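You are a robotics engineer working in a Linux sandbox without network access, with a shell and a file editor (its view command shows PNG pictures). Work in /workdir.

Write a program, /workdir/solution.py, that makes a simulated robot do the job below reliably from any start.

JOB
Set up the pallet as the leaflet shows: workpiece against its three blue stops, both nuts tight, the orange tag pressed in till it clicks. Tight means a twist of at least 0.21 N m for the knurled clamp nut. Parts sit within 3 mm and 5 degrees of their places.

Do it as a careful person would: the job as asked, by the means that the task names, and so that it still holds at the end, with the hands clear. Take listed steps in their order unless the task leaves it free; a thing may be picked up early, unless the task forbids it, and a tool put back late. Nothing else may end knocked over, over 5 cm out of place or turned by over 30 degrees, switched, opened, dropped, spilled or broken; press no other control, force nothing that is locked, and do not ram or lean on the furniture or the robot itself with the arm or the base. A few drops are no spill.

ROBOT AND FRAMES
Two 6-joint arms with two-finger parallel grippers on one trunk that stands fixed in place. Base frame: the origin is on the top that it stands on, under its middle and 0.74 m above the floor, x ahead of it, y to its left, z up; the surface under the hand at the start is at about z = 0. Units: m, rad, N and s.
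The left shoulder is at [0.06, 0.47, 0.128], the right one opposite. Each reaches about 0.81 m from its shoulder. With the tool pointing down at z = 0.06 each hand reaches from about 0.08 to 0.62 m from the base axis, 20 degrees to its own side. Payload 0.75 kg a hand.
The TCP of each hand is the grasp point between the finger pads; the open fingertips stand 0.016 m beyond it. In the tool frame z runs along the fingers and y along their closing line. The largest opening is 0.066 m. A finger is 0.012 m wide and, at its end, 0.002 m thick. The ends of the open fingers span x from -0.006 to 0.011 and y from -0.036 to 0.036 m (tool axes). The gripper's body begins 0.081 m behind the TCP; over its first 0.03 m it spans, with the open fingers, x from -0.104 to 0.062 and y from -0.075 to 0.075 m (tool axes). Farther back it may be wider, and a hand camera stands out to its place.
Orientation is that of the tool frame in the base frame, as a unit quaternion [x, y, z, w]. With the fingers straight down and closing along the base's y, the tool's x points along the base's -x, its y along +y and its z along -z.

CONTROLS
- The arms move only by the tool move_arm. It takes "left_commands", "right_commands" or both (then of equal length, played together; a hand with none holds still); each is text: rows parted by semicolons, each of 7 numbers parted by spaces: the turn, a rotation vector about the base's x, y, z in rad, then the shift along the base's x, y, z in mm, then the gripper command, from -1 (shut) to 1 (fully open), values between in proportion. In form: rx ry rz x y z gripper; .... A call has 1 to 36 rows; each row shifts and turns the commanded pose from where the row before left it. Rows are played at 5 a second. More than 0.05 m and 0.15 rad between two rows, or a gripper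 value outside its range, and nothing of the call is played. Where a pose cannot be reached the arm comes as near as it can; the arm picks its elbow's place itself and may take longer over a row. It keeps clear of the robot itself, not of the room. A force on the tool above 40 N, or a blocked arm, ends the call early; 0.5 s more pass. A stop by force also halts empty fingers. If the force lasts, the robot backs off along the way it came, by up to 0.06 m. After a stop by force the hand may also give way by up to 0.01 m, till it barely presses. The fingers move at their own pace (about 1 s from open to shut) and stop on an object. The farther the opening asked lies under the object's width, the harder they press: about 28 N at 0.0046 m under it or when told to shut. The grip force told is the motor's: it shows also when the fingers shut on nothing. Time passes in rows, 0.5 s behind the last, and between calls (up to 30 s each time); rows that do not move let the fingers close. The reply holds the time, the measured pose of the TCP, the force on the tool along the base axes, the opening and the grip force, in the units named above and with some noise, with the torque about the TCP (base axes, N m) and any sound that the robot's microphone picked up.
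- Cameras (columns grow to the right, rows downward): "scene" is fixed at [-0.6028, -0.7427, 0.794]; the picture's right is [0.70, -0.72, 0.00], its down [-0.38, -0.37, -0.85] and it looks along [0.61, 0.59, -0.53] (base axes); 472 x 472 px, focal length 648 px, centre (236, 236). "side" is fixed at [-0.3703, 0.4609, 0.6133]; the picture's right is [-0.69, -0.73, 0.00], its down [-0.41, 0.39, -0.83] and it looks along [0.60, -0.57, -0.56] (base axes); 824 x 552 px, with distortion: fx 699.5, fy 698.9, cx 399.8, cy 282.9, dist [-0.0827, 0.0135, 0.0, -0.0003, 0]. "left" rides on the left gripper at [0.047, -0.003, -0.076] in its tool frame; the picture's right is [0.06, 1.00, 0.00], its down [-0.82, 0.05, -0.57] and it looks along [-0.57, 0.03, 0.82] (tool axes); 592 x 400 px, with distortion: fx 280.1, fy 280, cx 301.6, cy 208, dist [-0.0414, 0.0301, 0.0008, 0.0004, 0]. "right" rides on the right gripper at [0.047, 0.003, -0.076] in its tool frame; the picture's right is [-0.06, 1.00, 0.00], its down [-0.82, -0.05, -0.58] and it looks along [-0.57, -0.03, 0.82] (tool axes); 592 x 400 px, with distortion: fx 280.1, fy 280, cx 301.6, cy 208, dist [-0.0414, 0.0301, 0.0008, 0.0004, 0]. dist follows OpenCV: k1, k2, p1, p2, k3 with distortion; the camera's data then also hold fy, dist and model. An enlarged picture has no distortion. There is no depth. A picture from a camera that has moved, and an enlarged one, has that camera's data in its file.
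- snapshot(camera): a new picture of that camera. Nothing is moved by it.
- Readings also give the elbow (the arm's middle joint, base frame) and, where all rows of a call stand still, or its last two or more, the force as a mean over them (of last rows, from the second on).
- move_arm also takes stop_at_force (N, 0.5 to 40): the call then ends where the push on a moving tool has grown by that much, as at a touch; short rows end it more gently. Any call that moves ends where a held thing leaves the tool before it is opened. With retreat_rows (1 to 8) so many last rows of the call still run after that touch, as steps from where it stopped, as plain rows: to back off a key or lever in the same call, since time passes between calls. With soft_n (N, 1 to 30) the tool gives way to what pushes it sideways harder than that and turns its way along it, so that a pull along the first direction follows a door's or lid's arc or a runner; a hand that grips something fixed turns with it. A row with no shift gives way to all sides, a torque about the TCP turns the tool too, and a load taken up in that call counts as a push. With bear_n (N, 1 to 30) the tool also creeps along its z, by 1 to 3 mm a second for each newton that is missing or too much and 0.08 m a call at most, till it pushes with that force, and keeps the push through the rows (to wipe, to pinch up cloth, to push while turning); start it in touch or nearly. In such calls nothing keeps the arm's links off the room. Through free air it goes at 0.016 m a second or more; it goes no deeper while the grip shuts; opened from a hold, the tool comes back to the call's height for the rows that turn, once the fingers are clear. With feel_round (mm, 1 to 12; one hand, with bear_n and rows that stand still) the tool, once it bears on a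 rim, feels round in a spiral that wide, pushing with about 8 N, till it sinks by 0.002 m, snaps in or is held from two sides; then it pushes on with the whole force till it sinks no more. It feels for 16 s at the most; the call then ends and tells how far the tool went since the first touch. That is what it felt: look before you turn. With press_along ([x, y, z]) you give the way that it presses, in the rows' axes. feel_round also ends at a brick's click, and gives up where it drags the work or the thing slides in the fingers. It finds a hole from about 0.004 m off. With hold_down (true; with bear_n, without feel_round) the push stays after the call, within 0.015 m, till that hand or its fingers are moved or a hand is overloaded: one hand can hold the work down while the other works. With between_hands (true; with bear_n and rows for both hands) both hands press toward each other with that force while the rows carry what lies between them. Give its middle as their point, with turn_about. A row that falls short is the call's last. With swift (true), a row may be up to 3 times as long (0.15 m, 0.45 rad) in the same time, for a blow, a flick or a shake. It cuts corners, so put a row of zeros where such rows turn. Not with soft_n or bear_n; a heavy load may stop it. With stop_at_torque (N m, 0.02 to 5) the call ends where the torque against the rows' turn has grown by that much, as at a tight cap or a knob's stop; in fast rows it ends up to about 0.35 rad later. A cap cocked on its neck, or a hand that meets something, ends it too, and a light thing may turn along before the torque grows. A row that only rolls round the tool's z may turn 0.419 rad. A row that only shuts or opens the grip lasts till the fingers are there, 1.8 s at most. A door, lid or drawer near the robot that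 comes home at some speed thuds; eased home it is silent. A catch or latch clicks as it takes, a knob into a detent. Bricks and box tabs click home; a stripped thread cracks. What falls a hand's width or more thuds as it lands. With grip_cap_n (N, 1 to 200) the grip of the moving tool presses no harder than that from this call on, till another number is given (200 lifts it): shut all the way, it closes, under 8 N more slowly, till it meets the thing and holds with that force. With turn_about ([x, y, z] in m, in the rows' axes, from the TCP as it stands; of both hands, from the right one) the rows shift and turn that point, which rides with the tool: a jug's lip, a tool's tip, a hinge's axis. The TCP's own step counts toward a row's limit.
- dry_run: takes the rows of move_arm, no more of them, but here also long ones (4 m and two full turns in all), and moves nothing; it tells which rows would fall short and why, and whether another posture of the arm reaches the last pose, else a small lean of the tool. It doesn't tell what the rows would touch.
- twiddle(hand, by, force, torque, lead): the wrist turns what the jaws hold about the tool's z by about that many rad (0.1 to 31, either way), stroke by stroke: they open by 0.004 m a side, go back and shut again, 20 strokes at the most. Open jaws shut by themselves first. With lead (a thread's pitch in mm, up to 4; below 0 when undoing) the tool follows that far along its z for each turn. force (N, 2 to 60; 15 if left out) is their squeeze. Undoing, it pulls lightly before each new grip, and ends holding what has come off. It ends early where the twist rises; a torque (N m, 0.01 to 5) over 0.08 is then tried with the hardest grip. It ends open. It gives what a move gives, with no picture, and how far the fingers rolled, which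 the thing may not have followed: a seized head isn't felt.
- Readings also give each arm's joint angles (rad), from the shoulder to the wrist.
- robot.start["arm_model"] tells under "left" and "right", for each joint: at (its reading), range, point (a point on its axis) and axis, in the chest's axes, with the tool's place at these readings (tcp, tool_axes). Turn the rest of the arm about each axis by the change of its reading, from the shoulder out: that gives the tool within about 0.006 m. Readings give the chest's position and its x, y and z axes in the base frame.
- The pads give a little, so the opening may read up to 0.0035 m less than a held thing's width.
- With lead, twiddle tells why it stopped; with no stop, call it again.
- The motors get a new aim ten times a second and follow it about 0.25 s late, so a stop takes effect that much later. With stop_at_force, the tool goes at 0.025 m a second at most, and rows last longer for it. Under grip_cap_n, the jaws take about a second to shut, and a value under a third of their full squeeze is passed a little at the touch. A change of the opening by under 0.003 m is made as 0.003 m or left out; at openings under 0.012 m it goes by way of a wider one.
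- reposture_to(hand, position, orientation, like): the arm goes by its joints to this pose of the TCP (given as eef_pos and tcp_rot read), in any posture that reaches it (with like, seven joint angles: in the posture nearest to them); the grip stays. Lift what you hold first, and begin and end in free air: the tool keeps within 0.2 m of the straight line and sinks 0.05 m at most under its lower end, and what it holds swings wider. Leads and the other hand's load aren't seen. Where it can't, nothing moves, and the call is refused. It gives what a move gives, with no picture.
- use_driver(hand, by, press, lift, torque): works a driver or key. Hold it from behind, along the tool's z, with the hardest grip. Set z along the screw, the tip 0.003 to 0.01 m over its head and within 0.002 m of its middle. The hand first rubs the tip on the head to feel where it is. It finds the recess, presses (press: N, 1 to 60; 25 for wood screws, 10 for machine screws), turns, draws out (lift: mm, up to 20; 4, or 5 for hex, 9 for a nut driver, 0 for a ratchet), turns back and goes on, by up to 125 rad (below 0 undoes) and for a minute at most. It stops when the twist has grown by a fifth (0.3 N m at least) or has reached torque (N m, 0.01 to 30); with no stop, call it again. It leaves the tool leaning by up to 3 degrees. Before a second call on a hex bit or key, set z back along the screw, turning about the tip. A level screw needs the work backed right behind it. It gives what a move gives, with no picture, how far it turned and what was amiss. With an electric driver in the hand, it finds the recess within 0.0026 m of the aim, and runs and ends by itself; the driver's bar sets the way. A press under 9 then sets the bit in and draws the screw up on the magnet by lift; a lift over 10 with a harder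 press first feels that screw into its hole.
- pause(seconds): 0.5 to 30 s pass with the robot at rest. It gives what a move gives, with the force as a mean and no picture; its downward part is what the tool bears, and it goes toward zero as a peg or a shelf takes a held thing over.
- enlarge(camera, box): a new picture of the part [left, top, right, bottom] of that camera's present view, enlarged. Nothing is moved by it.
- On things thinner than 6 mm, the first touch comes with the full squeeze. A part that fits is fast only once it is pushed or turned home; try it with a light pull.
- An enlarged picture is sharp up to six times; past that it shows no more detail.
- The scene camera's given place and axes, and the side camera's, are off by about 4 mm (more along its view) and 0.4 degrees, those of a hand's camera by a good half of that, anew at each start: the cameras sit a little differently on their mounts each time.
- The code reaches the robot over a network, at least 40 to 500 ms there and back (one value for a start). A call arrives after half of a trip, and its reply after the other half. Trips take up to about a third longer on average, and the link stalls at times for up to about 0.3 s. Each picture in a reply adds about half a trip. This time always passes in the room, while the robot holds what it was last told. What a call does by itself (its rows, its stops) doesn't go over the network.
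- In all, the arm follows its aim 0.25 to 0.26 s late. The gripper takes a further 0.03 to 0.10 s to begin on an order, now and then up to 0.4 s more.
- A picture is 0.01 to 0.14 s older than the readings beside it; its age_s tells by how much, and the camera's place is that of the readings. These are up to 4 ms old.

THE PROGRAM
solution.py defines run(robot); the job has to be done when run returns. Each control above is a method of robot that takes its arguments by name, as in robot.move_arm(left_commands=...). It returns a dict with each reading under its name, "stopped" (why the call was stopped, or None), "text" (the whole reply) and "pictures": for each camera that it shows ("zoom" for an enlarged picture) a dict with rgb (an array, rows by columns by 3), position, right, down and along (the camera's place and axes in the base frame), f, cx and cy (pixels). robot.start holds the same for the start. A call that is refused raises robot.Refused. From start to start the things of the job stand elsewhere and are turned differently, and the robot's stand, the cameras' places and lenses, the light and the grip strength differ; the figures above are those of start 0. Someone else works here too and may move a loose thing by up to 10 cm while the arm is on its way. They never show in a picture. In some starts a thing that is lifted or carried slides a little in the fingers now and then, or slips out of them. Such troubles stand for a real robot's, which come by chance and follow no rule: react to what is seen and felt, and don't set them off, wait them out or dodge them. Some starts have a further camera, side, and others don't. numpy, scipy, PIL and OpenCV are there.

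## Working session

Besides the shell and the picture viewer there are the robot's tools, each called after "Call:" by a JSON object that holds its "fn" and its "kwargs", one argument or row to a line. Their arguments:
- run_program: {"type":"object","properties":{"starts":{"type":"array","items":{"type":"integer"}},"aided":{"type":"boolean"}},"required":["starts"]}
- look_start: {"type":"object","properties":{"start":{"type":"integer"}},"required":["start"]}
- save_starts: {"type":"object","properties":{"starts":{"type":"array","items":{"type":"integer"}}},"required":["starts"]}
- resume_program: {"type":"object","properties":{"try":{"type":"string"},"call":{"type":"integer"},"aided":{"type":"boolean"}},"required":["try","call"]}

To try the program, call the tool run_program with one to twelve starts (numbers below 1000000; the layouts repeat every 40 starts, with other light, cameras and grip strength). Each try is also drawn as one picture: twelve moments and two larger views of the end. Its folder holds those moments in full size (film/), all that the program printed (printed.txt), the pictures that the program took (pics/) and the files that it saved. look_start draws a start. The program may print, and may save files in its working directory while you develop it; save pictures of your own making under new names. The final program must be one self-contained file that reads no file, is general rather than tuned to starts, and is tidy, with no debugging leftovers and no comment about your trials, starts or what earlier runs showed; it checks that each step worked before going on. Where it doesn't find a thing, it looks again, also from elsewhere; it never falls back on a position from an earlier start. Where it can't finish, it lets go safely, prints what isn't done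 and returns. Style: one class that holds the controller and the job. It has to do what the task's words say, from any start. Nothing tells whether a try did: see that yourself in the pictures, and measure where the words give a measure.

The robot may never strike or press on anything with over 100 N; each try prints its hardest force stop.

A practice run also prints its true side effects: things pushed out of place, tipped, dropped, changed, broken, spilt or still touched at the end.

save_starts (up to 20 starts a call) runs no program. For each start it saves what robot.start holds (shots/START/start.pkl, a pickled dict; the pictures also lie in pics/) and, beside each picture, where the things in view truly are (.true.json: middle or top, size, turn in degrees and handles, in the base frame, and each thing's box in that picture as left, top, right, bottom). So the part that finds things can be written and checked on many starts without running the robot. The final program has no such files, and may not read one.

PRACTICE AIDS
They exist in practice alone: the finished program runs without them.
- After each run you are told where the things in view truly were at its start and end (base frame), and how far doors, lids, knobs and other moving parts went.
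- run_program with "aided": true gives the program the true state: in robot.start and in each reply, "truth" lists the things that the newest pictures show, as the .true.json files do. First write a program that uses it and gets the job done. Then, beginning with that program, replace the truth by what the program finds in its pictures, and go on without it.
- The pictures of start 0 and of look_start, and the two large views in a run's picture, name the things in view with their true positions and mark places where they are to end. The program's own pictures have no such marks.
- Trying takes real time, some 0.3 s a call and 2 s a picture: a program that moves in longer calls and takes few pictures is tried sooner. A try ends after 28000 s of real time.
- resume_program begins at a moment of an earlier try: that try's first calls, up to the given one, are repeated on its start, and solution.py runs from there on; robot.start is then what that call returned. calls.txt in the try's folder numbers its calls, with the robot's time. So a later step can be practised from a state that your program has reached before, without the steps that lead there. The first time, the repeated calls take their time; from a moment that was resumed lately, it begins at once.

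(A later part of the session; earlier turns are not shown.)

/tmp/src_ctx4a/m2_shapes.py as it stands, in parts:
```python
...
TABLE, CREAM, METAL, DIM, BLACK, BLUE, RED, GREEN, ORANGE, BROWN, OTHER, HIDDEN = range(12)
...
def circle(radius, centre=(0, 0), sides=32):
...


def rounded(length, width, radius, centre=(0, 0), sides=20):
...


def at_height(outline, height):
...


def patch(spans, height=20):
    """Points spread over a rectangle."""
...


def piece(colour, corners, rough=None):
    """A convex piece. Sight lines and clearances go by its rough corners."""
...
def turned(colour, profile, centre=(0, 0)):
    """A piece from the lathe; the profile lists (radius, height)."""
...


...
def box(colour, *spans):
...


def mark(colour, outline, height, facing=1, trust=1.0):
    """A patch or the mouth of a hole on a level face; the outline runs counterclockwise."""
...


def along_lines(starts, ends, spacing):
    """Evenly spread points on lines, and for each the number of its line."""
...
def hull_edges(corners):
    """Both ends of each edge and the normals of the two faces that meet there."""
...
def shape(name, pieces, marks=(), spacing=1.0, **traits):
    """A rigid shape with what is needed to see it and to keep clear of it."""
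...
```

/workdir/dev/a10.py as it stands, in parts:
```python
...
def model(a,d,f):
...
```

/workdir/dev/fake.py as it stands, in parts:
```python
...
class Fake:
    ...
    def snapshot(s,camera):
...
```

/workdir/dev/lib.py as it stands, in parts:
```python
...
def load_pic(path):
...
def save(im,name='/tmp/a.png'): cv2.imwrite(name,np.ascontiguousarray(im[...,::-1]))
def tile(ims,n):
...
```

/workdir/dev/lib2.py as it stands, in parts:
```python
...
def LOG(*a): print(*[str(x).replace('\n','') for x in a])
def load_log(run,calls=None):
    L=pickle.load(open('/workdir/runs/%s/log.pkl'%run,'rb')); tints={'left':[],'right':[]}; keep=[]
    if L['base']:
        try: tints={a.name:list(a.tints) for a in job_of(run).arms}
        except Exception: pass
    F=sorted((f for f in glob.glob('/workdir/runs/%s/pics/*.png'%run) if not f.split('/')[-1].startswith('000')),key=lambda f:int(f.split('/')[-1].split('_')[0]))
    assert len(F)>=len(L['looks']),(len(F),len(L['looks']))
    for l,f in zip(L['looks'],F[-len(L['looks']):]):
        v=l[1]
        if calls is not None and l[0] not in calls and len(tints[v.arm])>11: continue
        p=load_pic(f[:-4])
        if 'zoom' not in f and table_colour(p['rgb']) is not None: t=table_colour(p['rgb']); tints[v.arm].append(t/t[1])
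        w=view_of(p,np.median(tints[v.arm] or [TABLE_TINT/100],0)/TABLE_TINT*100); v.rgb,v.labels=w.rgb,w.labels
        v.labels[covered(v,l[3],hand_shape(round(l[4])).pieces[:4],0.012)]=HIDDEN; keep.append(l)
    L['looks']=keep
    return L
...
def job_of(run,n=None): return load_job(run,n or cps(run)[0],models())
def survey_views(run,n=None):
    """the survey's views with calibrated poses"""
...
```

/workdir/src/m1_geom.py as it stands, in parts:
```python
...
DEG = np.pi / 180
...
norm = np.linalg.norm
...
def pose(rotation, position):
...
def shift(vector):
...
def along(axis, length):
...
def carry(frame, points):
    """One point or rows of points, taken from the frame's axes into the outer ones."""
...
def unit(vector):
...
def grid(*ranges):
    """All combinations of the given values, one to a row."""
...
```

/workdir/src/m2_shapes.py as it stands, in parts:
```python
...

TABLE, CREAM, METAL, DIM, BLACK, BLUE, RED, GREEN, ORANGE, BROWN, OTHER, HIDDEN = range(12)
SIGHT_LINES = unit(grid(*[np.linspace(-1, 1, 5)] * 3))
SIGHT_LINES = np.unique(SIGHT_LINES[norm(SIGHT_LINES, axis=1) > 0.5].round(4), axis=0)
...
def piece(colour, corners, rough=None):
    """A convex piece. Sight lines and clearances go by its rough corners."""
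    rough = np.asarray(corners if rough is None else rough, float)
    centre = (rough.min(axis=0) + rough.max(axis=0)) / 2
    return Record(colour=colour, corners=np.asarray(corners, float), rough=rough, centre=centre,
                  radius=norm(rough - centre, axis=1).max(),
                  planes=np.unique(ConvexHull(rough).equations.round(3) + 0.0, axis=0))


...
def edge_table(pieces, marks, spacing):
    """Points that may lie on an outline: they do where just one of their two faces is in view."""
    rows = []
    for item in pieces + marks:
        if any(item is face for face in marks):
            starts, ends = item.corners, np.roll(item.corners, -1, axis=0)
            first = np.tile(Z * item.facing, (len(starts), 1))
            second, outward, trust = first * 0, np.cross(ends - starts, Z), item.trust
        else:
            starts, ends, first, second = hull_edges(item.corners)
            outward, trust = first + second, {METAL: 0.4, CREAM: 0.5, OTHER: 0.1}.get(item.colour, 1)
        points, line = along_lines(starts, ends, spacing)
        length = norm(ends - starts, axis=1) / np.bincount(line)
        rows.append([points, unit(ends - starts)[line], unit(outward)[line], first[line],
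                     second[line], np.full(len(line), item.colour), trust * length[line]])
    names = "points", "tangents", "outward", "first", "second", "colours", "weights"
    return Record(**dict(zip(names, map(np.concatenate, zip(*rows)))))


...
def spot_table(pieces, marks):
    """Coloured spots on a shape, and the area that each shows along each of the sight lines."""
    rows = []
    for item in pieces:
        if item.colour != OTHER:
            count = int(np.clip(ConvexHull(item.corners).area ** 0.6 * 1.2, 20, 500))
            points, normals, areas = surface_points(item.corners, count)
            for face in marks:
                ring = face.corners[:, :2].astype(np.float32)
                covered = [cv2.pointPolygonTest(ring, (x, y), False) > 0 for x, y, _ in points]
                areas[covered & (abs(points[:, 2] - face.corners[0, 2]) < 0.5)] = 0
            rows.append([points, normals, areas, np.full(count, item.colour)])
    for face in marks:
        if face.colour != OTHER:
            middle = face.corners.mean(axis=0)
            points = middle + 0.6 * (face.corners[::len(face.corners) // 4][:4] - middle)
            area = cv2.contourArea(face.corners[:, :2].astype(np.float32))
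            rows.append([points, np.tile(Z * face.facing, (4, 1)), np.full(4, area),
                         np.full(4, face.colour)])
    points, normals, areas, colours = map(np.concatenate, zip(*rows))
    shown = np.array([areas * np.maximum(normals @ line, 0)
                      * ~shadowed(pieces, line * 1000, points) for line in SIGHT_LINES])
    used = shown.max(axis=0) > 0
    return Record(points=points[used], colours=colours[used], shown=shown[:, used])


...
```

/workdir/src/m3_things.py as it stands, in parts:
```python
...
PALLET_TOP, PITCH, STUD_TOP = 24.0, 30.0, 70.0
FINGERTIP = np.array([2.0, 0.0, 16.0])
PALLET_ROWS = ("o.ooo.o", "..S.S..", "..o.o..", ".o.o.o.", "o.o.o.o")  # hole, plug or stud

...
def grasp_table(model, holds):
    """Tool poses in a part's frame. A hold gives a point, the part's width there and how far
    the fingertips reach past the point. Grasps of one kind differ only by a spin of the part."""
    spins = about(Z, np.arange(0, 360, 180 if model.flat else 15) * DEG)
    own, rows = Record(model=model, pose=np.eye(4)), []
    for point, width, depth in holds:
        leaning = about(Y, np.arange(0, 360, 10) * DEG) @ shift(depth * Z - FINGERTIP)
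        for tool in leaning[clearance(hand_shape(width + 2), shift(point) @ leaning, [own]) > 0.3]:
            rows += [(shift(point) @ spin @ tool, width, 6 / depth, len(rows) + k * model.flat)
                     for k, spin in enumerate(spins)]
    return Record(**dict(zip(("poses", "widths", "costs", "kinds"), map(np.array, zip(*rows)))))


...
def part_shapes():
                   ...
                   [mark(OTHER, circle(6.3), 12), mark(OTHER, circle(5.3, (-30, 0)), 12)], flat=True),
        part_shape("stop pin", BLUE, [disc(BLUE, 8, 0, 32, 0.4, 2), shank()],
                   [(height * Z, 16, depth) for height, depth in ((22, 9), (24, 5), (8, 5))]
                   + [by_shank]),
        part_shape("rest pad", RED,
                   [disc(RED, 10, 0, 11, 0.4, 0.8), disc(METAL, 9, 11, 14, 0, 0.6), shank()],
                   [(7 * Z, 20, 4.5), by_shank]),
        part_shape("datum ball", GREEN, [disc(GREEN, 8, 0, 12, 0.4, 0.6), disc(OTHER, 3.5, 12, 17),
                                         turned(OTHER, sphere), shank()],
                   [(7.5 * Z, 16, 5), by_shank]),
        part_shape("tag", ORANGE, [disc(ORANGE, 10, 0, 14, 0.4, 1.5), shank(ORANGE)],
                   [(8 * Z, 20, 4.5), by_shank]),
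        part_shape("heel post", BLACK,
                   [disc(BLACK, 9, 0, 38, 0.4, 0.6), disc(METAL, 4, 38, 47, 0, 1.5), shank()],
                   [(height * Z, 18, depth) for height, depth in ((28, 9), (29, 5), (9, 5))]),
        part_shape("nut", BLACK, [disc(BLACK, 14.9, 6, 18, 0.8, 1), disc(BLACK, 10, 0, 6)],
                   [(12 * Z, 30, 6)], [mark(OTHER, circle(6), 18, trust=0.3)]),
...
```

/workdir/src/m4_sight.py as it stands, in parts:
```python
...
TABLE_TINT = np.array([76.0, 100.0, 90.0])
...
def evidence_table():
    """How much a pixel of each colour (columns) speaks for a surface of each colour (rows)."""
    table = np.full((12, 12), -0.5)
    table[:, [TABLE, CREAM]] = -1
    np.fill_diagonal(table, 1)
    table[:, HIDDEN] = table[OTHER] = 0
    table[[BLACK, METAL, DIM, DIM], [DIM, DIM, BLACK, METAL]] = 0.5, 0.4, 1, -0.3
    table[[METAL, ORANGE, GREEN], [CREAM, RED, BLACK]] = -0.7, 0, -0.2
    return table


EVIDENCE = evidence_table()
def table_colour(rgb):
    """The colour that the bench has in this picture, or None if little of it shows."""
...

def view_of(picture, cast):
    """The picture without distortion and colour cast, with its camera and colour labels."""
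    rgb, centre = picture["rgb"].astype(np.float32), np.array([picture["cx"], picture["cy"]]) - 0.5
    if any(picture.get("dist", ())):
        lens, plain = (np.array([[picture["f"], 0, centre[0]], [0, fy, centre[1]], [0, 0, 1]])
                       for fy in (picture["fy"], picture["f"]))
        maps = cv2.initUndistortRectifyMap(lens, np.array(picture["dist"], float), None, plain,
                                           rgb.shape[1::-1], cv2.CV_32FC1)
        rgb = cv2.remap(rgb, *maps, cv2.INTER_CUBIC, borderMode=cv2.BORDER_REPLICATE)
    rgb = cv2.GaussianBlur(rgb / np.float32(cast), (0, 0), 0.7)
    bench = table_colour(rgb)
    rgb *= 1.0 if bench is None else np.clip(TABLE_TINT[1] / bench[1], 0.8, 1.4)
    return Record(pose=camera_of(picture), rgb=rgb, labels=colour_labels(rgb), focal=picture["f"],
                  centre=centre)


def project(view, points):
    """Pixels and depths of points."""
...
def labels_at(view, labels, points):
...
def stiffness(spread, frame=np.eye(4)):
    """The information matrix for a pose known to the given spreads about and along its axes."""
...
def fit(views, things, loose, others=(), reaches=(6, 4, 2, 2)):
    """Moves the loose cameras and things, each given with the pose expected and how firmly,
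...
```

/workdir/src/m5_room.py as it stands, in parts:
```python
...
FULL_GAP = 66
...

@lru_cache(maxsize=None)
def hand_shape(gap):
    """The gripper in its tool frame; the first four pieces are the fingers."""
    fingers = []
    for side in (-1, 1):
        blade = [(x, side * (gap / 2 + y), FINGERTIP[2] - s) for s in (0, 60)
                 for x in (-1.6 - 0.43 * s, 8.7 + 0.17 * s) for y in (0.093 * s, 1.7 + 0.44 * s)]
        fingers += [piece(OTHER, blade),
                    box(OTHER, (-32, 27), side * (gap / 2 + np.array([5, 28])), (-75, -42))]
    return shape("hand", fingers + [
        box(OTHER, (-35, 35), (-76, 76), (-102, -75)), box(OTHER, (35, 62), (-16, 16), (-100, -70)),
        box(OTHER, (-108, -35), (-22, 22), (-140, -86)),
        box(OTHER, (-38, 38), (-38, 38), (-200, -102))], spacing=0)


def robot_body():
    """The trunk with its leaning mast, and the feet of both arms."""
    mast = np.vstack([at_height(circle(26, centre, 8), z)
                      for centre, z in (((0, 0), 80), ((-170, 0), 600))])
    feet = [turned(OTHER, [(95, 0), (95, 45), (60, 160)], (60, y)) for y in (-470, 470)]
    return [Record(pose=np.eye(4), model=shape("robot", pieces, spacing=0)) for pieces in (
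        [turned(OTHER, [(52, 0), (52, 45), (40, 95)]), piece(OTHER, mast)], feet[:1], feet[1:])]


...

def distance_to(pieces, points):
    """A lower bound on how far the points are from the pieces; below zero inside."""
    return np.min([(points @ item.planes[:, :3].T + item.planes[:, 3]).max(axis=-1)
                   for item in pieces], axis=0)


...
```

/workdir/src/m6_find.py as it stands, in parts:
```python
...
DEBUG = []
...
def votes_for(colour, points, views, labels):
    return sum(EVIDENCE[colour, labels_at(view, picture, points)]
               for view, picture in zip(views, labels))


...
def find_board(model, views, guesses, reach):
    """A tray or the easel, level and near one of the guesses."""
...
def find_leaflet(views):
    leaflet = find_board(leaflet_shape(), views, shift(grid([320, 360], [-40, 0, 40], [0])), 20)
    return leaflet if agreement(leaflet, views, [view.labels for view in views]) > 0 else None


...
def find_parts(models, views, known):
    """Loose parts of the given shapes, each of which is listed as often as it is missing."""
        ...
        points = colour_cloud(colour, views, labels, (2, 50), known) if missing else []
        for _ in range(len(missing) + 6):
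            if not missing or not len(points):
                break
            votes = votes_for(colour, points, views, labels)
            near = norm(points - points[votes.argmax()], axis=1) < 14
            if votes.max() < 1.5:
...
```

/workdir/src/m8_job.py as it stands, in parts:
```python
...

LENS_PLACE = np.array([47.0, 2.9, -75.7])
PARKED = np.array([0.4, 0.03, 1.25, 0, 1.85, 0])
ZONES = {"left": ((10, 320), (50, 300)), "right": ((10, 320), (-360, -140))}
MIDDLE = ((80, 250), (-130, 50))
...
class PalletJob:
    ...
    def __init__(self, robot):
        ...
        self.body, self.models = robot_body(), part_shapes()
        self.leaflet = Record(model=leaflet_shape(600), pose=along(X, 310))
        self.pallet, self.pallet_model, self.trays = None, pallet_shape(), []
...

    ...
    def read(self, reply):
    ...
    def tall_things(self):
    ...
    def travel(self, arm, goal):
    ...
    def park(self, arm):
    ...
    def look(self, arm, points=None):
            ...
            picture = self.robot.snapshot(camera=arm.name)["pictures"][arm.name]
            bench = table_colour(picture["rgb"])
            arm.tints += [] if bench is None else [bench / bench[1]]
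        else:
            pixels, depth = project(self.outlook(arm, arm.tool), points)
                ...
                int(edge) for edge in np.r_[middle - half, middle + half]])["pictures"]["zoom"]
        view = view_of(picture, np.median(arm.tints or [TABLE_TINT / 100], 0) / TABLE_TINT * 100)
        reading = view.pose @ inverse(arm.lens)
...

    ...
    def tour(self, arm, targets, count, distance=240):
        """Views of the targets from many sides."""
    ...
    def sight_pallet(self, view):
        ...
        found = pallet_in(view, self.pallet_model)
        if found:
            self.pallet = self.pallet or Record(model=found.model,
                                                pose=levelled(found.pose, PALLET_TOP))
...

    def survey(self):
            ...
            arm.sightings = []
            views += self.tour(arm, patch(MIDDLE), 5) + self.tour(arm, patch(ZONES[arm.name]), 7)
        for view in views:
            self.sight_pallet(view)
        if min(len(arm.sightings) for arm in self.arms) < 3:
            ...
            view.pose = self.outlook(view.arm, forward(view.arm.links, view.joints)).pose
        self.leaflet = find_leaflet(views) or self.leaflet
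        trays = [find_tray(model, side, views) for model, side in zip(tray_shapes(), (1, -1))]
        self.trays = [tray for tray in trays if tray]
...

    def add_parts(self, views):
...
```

View /tmp/a.png

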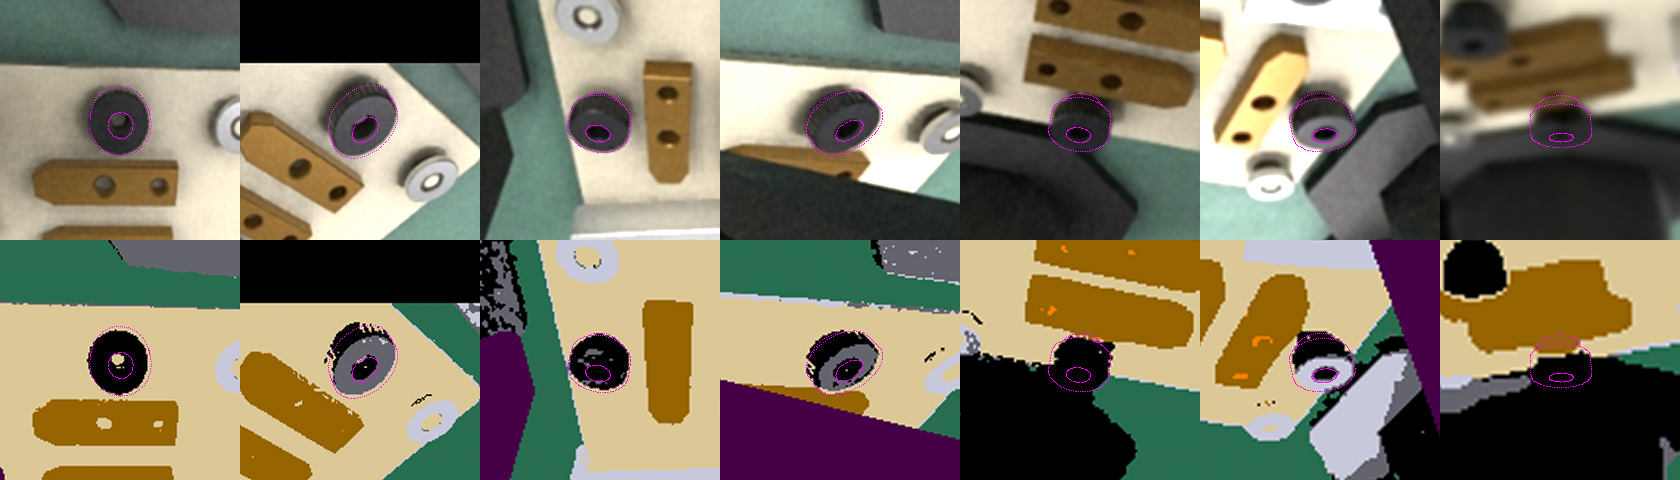

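```bash
cd /workdir && cat >> dev/lib2.py <<'E'
def wire(im,view,things,k=1,col=(255,0,255)):
    for t in things:
        for it in t.model.pieces:
            a,b=hull_edges(it.rough)[:2]; pts,_=along_lines(a,b,2.0); px,d=project(view,carry(t.pose,pts))
            for p in ((px[d>5]+.5)*k-.5).round().astype(int):
                if 0<=p[0]<im.shape[1] and 0<=p[1]<im.shape[0]: im[p[1],p[0]]=col
    return im
E
cat > dev/e4.py <<'E'
exec(open('/workdir/dev/lib2.py').read())
ims=[]
for s in (10,4):
    J=job_of('030_start%d'%s); J.body=robot_body()
    v=view_of(load_pic('/workdir/runs/030_start%d/pics/000_scene'%s),np.ones(3)); k=1.6
    im=cv2.resize(np.clip(255*(v.rgb/255)**.6,0,255).astype('u1'),None,fx=k,fy=k,interpolation=cv2.INTER_CUBIC); ims.append(wire(im,v,J.tall_things(),k))
save(tile(ims,2))
E
rm -f /tmp/a.png; python3 dev/e4.py
```

```text
(no output)
```

View /tmp/a.png

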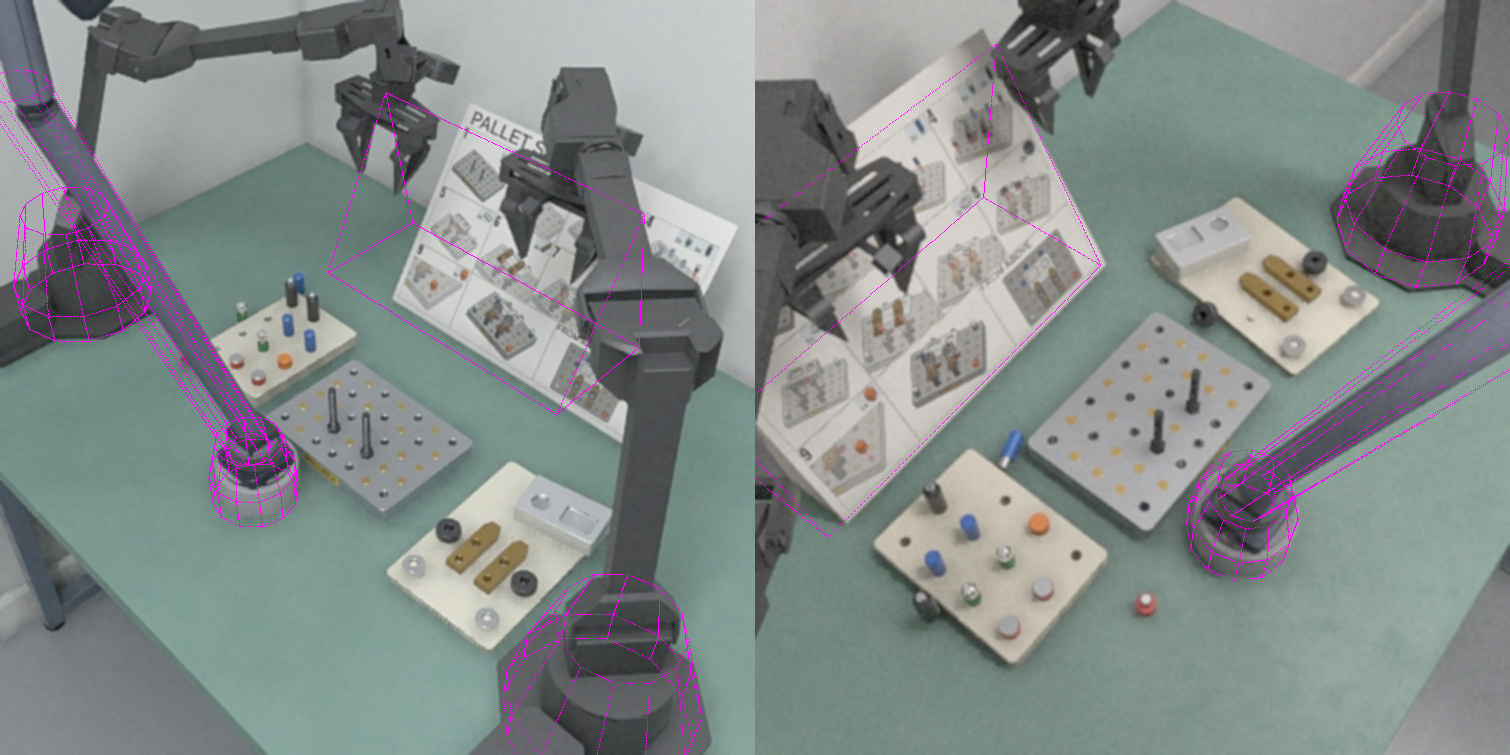

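```bash
cd /workdir && cat > dev/e5.py <<'E'
exec(open('/workdir/dev/lib2.py').read())
def fixed_views(s):
    S=pickle.load(open('/workdir/shots/%d/start.pkl'%s,'rb')); V=[]
    for n in ('scene','side'):
        if n in S['pictures']:
            p=S['pictures'][n]; t=table_colour(p['rgb']); V.append(view_of(p,t/t[1]/TABLE_TINT*100))
    return V
def face(w,l,t):
    c=np.array([(a*np.cos(t)+d,y,a*np.sin(t)) for a in (0,l) for y in (-w/2,w/2) for d in (0,2)])
    strips=[mark(TABLE,rounded(24,60,1,(-14,y)),0) for y in range(-180,181,30)]+[mark(TABLE,rounded(30,24,1,(0,y)),0) for y in (-w/2-14,w/2+14)]
    return shape('leaflet',[piece(METAL,c)],strips,10.,colour=METAL)
if __name__=='__main__':
  for s in (0,4,10,3,7,12,20,25):
    V=fixed_views(s); L=[v.labels for v in V]
    b=find_board(face(420,290,64*DEG),V,shift(grid([320,360],[-120,-60,0,60],[0])),20); best=[]
    for w in (400,410,420,430):
        for l in (280,290,300,310):
            for t in (58,61,64,67,70):
                c=Record(model=face(w,l,t*DEG),pose=b.pose); fit(V,[c],[(c,c.pose,stiffness([1e-4,1e-4,.05,10,10,.01]))],reaches=(8,4,2,2)); best.append((round(c.support,2),w,l,t,c.pose[:2,3].round()))
    print(s,len(V),b.pose[:2,3],sorted(best,key=lambda x:-x[0])[:2])
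E
time python3 dev/e5.py
```

```text
0 2 [357.07  -6.36] [(np.float64(0.34), 410, 280, 61, array([357.,  -3.])), (np.float64(0.34), 410, 290, 61, array([357.,  -3.]))]
4 2 [316.94  27.41] [(np.float64(0.37), 400, 280, 64, array([319.,  28.])), (np.float64(0.37), 400, 280, 67, array([319.,  28.]))]
10 2 [370.38 -66.43] [(np.float64(0.23), 400, 310, 64, array([370., -65.])), (np.float64(0.23), 410, 310, 64, array([370., -67.]))]
3 2 [360.95   3.32] [(np.float64(0.22), 400, 300, 61, array([361.,  -3.])), (np.float64(0.22), 410, 300, 61, array([361.,   0.]))]
7 2 [358.   -56.18] [(np.float64(0.36), 420, 290, 58, array([358., -54.])), (np.float64(0.36), 430, 290, 58, array([358., -48.]))]
12 2 [ 340.95 -124.86] [(np.float64(0.34), 400, 280, 64, array([ 346., -122.])), (np.float64(0.34), 400, 280, 67, array([ 346., -123.]))]
20 2 [359.69  69.15] [(np.float64(0.29), 400, 290, 58, array([363.,  74.])), (np.float64(0.29), 420, 300, 61, array([363.,  74.]))]
25 2 [323.52  19.64] [(np.float64(0.27), 410, 280, 58, array([323.,  23.])), (np.float64(0.27), 410, 300, 61, array([324.,  21.]))]
real	0m43.092s
user	0m43.072s
sys	0m0.192s
```

```bash
cd /workdir && cat > dev/e6.py <<'E'
__name__='x'; exec(open('/workdir/dev/e5.py').read())
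ims=[]
for s in (0,4,10,12,20,7):
    V=fixed_views(s); b=find_board(face(410,290,62*DEG),V,shift(grid([320,360],[-120,-60,0,60],[0])),20); v=V[0]
    im=np.clip(255*(np.maximum(v.rgb,0)/255)**.6,0,255).astype('u1'); ims.append(wire(im,v,[b]))
save(tile(ims,3))
E
rm -f /tmp/a.png; python3 dev/e6.py
```

```text
(no output)
```

View /tmp/a.png

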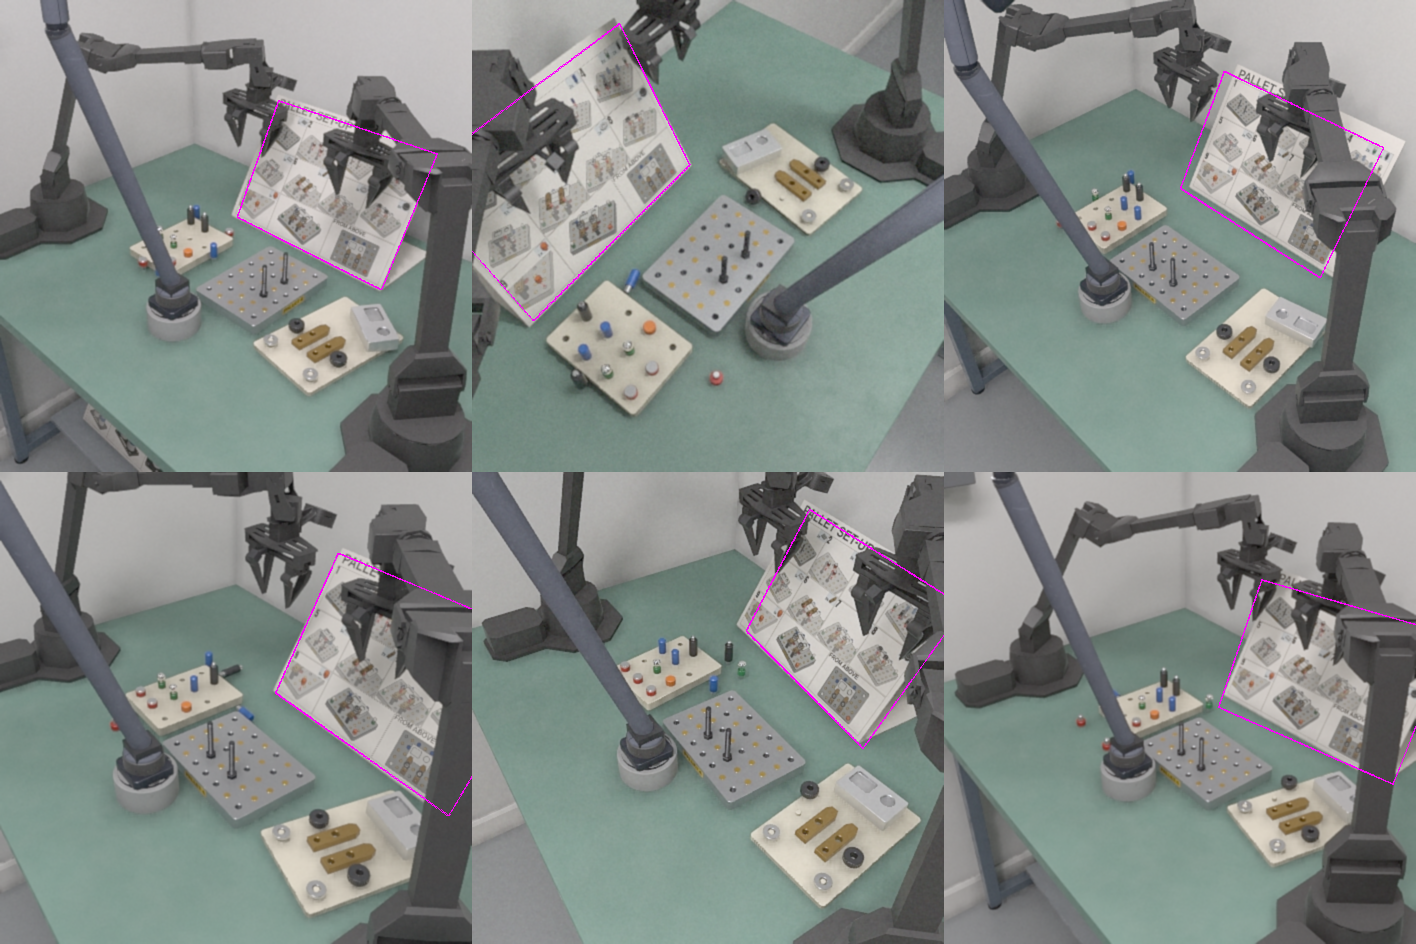

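```bash
cd /workdir && rm -rf /tmp/src_ctx5a && cp -r src /tmp/src_ctx5a && python3 - <<'E'
import pickle
exec(open('/workdir/dev/lib2.py').read())
L=pickle.load(open('runs/030_start9/log.pkl','rb'))
print([k for k in L['calls'][698][2]], L['calls'][698][2].get('heard'))
import re
for run in ('030_start9','030_start10','030_start4'):
    s=[float(l.split()[3]) for l in open('runs/%s/trace.txt'%run) if l.split()[2]=='pallet']; print(np.percentile(s,[0,5,50]))
    d=np.array([re.findall(r'-?\d+\.\d*',l.split('[')[1]) for l in open('runs/%s/trace.txt'%run) if l.split()[2]=='pallet'],float); print(abs(d).max(0), d.std(0))
S=pickle.load(open('shots/0/start.pkl','rb')); print([j['range'] for j in S['arm_model']['right']['joints']] if 'joints' in S['arm_model']['right'] else S['arm_model']['right'].keys())
E
cat > /tmp/ed.py <<'E'
def ed(f,*pairs):
    p='/workdir/src/'+f; s=open(p).read()
    for a,b in zip(pairs[::2],pairs[1::2]):
        assert s.count(a)==1,(f,s.count(a),a); s=s.replace(a,b)
    open(p,'w').write(s)
def cut(f,start,end,new):
    p='/workdir/src/'+f; s=open(p).read(); assert s.count(start)==1,(start,s.count(start)); a=s.index(start); b=s.index(end,a+1) if end else len(s)
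    open(p,'w').write(s[:a]+new+s[b:])
E
cp /tmp/ed.py dev/ed.py
```

```text
['stopped', 'text', 'clock', 'left_eef_pos', 'left_tcp_rot', 'left_ft_force', 'left_ft_torque', 'left_finger_gap', 'left_grip_force', 'left_joint angles', 'left_elbow', 'right_eef_pos', 'right_tcp_rot', 'right_ft_force', 'right_ft_torque', 'right_finger_gap', 'right_grip_force', 'right_joint angles', 'right_elbow', "right joints allow a turn about the tool's z of", 'chest position', 'chest axes', 'heard'] snap
[0.7  0.73 0.9 ]
[0.99 0.81 0.4  1.33 0.8  1.07] [0.28 0.22 0.14 0.35 0.34 0.4 ]
[0.68 0.74 0.88]
[0.81 2.01 0.3  0.63 0.6  0.89] [0.18 0.26 0.1  0.29 0.18 0.25]
[0.7  0.71 0.78]
[0.31 0.45 1.08 0.99 4.03 1.08] [0.14 0.14 0.39 0.32 1.55 0.29]
dict_keys(['at', 'range', 'point', 'axis', 'slides', 'tcp', 'tool_axes'])
```

```bash
cd /workdir && python3 - <<'E'
exec(open('dev/ed.py').read())
# --- shapes: trust per piece
ed('m2_shapes.py',
'''    return Record(colour=colour, corners=np.asarray(corners, float), rough=rough, centre=centre,
                  radius=norm(rough - centre, axis=1).max(),
''','''    return Record(colour=colour, corners=np.asarray(corners, float), rough=rough, centre=centre,
                  radius=norm(rough - centre, axis=1).max(), trust=EDGE_TRUST.get(colour, 1.0),
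''',
'''SIGHT_LINES = unit(''','''EDGE_TRUST = {METAL: 0.4, CREAM: 0.5, OTHER: 0.1, CHROME: 0.7}
SIGHT_LINES = unit(''',
'''TABLE, CREAM, METAL, DIM, BLACK, BLUE, RED, GREEN, ORANGE, BROWN, OTHER, HIDDEN = range(12)''',
'''TABLE, CREAM, METAL, DIM, BLACK, BLUE, RED, GREEN, ORANGE, BROWN, OTHER, HIDDEN, CHROME = range(13)''',
'''second, outward, trust = first * 0, np.cross(ends - starts, Z), item.trust''','''second, outward = first * 0, np.cross(ends - starts, Z)''',
'''outward, trust = first + second, {METAL: 0.4, CREAM: 0.5, OTHER: 0.1}.get(item.colour, 1)''','''outward = first + second''',
'''item.colour), trust * length[line]])''','''item.colour), item.trust * length[line]])''',
'''        if item.colour != OTHER:
            count''','''        if item.colour < OTHER:
            count''')
ed('m3_things.py','turned(OTHER, sphere)','turned(CHROME, sphere)',
'''            rows += [(shift(point) @ spin @ tool, width, 6 / depth, len(rows) + k * model.flat)
''','''            end_on = abs(unit(carry(tool, LENS_PLACE))[2]) ** 16 * (not model.flat)
            rows += [(shift(point) @ spin @ tool, width, 6 / depth + 2 * end_on,
                      len(rows) + k * model.flat)
''',
'''FINGERTIP = np.array([2.0, 0.0, 16.0])
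''','''FINGERTIP, LENS_PLACE = np.array([2.0, 0.0, 16.0]), np.array([47.0, 2.9, -75.7])
''')
ed('m4_sight.py','table = np.full((12, 12), -0.5)','table = np.full((13, 13), -0.5)',
'table[:, HIDDEN] = table[OTHER] = 0','table[:, HIDDEN] = table[[OTHER, CHROME]] = 0')
# --- view_of takes the tints
ed('m4_sight.py','''def view_of(picture, cast):
    """The picture without distortion and colour cast, with its camera and colour labels."""
''','''def view_of(picture, tints):
    """The picture without distortion and colour cast, with its camera and colour labels. The
    tints that the bench has had in this camera are kept up to date, and tell the cast."""
    bench = table_colour(picture["rgb"]) if picture["f"] < 1000 else None
    tints += [] if bench is None else [bench / bench[1] / TABLE_TINT * TABLE_TINT[1]]
    cast = np.median(tints, axis=0) if tints else 1.0
''')
ed('m4_sight.py','''    bench = table_colour(picture["rgb"]) if picture["f"] < 1000 else None
''','''    bench = None if enlarged else table_colour(picture["rgb"])
''','def view_of(picture, tints):','def view_of(picture, tints, enlarged=False):')
# --- room
cut('m5_room.py','@lru_cache','    return shape("hand"','''@lru_cache(maxsize=None)
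def hand_shape(gap, travel=0):
    """The gripper in its tool frame; the first four pieces are the fingers, which take up the
    room that they need to open by the travel."""
    fingers = []
    for side in (-1, 1):
        blade = [(x, side * (gap / 2 + y), FINGERTIP[2] - s) for s in (0, 60)
                 for x in (-1.6 - 0.43 * s, 8.7 + 0.17 * s)
                 for y in (0.093 * s, 1.7 + 0.44 * s + travel / 2)]
        fingers += [piece(OTHER, blade), box(
            OTHER, (-32, 27), side * (gap / 2 + np.array([5, 28 + travel / 2])), (-75, -42))]
''')
cut('m5_room.py','def robot_body','def distance_to','''def gripping_hand(width):
    """The room that the hand needs to take or let go of a part of this width."""
    return hand_shape(round(width) - 2, min(9, FULL_GAP + 2 - round(width)))


def robot_body():
    """The trunk with its leaning mast, and the feet of both arms."""
    mast = np.vstack([at_height(circle(26, centre, 8), z)
                      for centre, z in (((0, 0), 80), ((-170, 0), 600))])
    feet = [[turned(OTHER, [(115, 0), (115, 15), (70, 80), (50, 160)], (60, y)),
             box(OTHER, (-160, 0), (y - 65, y + 65), (0, 70))] for y in (-470, 470)]
    return [Record(pose=np.eye(4), model=shape("robot", pieces, spacing=0)) for pieces in (
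        [turned(OTHER, [(52, 0), (52, 45), (40, 95)]), piece(OTHER, mast)], *feet)]


def leaflet_shape(width=440):
    """The easel, from the middle of its foot, and strips of the bare bench round it."""
    easel = piece(METAL, [(x, y, z) for x, z in ((0, 0), (145, 285), (190, 0))
                          for y in (-width / 2, width / 2)])
    spots = [(-14, y) for y in range(-210, 211, 30)] + [
        (x, side * (width / 2 + y)) for side in (-1, 1) for x in (0, 20) for y in (14, 38)]
    return shape("leaflet", [easel], [mark(TABLE, rounded(24, 60, 1, spot) * [1, 1], 0) if spot[0] < 0
                                      else mark(TABLE, rounded(60, 24, 1, spot), 0) for spot in spots],
                 10.0, colour=METAL)


''')
cut('m5_room.py','    spots = [(-14, y)','def distance_to','''    strips = [rounded(24, 60, 1, (-14, y)) for y in range(-210, 211, 30)] + [
        rounded(60, 24, 1, (x, side * (width / 2 + 14))) for side in (-1, 1) for x in (0, 15, 30)]
    return shape("leaflet", [easel], [mark(TABLE, strip, 0) for strip in strips], 10.0, colour=METAL)


''')
ed('m6_find.py','''    leaflet = find_board(leaflet_shape(), views, shift(grid([320, 360], [-40, 0, 40], [0])), 20)
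''','''    guesses = shift(grid([320, 360], np.arange(-150, 151, 50), [0]))
    leaflet = find_board(leaflet_shape(), views, guesses, 20)
''',
'''        for _ in range(len(missing) + 6):
            if not missing or not len(points):
                break
            votes = votes_for(colour, points, views, labels)
''','''        spare = 8
        while missing and len(points) and spare > 0:
            votes = votes_for(colour, points, views, labels)
''',
'''            if found:
                parts.append''','''            spare -= 0.2 if len(index) < 2 else not found
            if found:
                parts.append''',
'''    return sum(EVIDENCE[colour, labels_at(view, picture, points)]
               for view, picture in zip(views, labels))''','''    """How many views speak for this colour at each point; none if there is no clear majority."""
    found = np.array([labels_at(view, picture, points) for view, picture in zip(views, labels)])
    votes = EVIDENCE[colour, found].sum(axis=0)
    return votes * (votes > 0.2 * np.sum(found != HIDDEN, axis=0))''')
ed('m8_job.py','LENS_PLACE = np.array([47.0, 2.9, -75.7])\n','',
'leaflet_shape(600), pose=along(X, 310))','leaflet_shape(720), pose=along(X, 310))',
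'''            bench = table_colour(picture["rgb"])
            arm.tints += [] if bench is None else [bench / bench[1]]
''','',
'''view_of(picture, np.median(arm.tints or [TABLE_TINT / 100], 0) / TABLE_TINT * 100)''','''view_of(picture, arm.tints, points is not None)''',
'''        self.leaflet = find_leaflet(views) or self.leaflet
''','''        scene = view_of(self.robot.snapshot(camera="scene")["pictures"]["scene"], [])
        self.leaflet = find_leaflet(views + [scene]) or self.leaflet
''',
'''            views += self.tour(arm, patch(MIDDLE), 5) + self.tour(arm, patch(ZONES[arm.name]), 7)
''','''            views += self.tour(arm, patch(MIDDLE), 5) + self.tour(arm, patch(ZONES[arm.name]), 7)
        self.park(self.arms[1])
''')
s=open('dev/lib2.py').read()
s=s.replace("""        if 'zoom' not in f and table_colour(p['rgb']) is not None: t=table_colour(p['rgb']); tints[v.arm].append(t/t[1])
        w=view_of(p,np.median(tints[v.arm] or [TABLE_TINT/100],0)/TABLE_TINT*100);""","""        w=view_of(p,tints[v.arm],'zoom' in f);""").replace(".startswith('000')",".startswith('000') and 'scene' not in f")
s+='''def scene_view(run):
    return view_of(load_pic(sorted(glob.glob('/workdir/runs/%s/pics/*scene.png'%run))[-1][:-4]),[])
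'''
open('dev/lib2.py','w').write(s)
E
cat > dev/e3.py <<'E'
exec(open('/workdir/dev/lib2.py').read())
ims=[]
for s in (10,4,9):
    run='030_start%d'%s; J,V=survey_views(run); J.parts=[]; DEBUG.clear(); sc=scene_view(run); t=time.time(); J.leaflet=find_leaflet(V+[sc]); t1=time.time(); LOG=lambda *a:0; J.add_parts(V)
    print(s,J.leaflet.pose[:2,3],len(J.parts),len(DEBUG),t1-t,time.time()-t1,[(p.model.name,round(p.support,2)) for p in J.parts if p.support<.65])
    ims.append(wire(np.clip(255*(np.maximum(sc.rgb,0)/255)**.6,0,255).astype('u1'),sc,J.tall_things()))
save(tile(ims,3))
E
rm -f /tmp/a.png; python3 dev/e3.py
```

```text
10 [371.65 -63.08] 18 22 2.714406967163086 8.569714546203613 [('datum ball', np.float64(0.59))]
4 [317.8   33.76] 18 24 2.6858997344970703 9.628278970718384 [('workpiece', np.float64(0.53))]
9 [ 348.39 -149.41] 18 23 2.259849786758423 10.317175388336182 []
```

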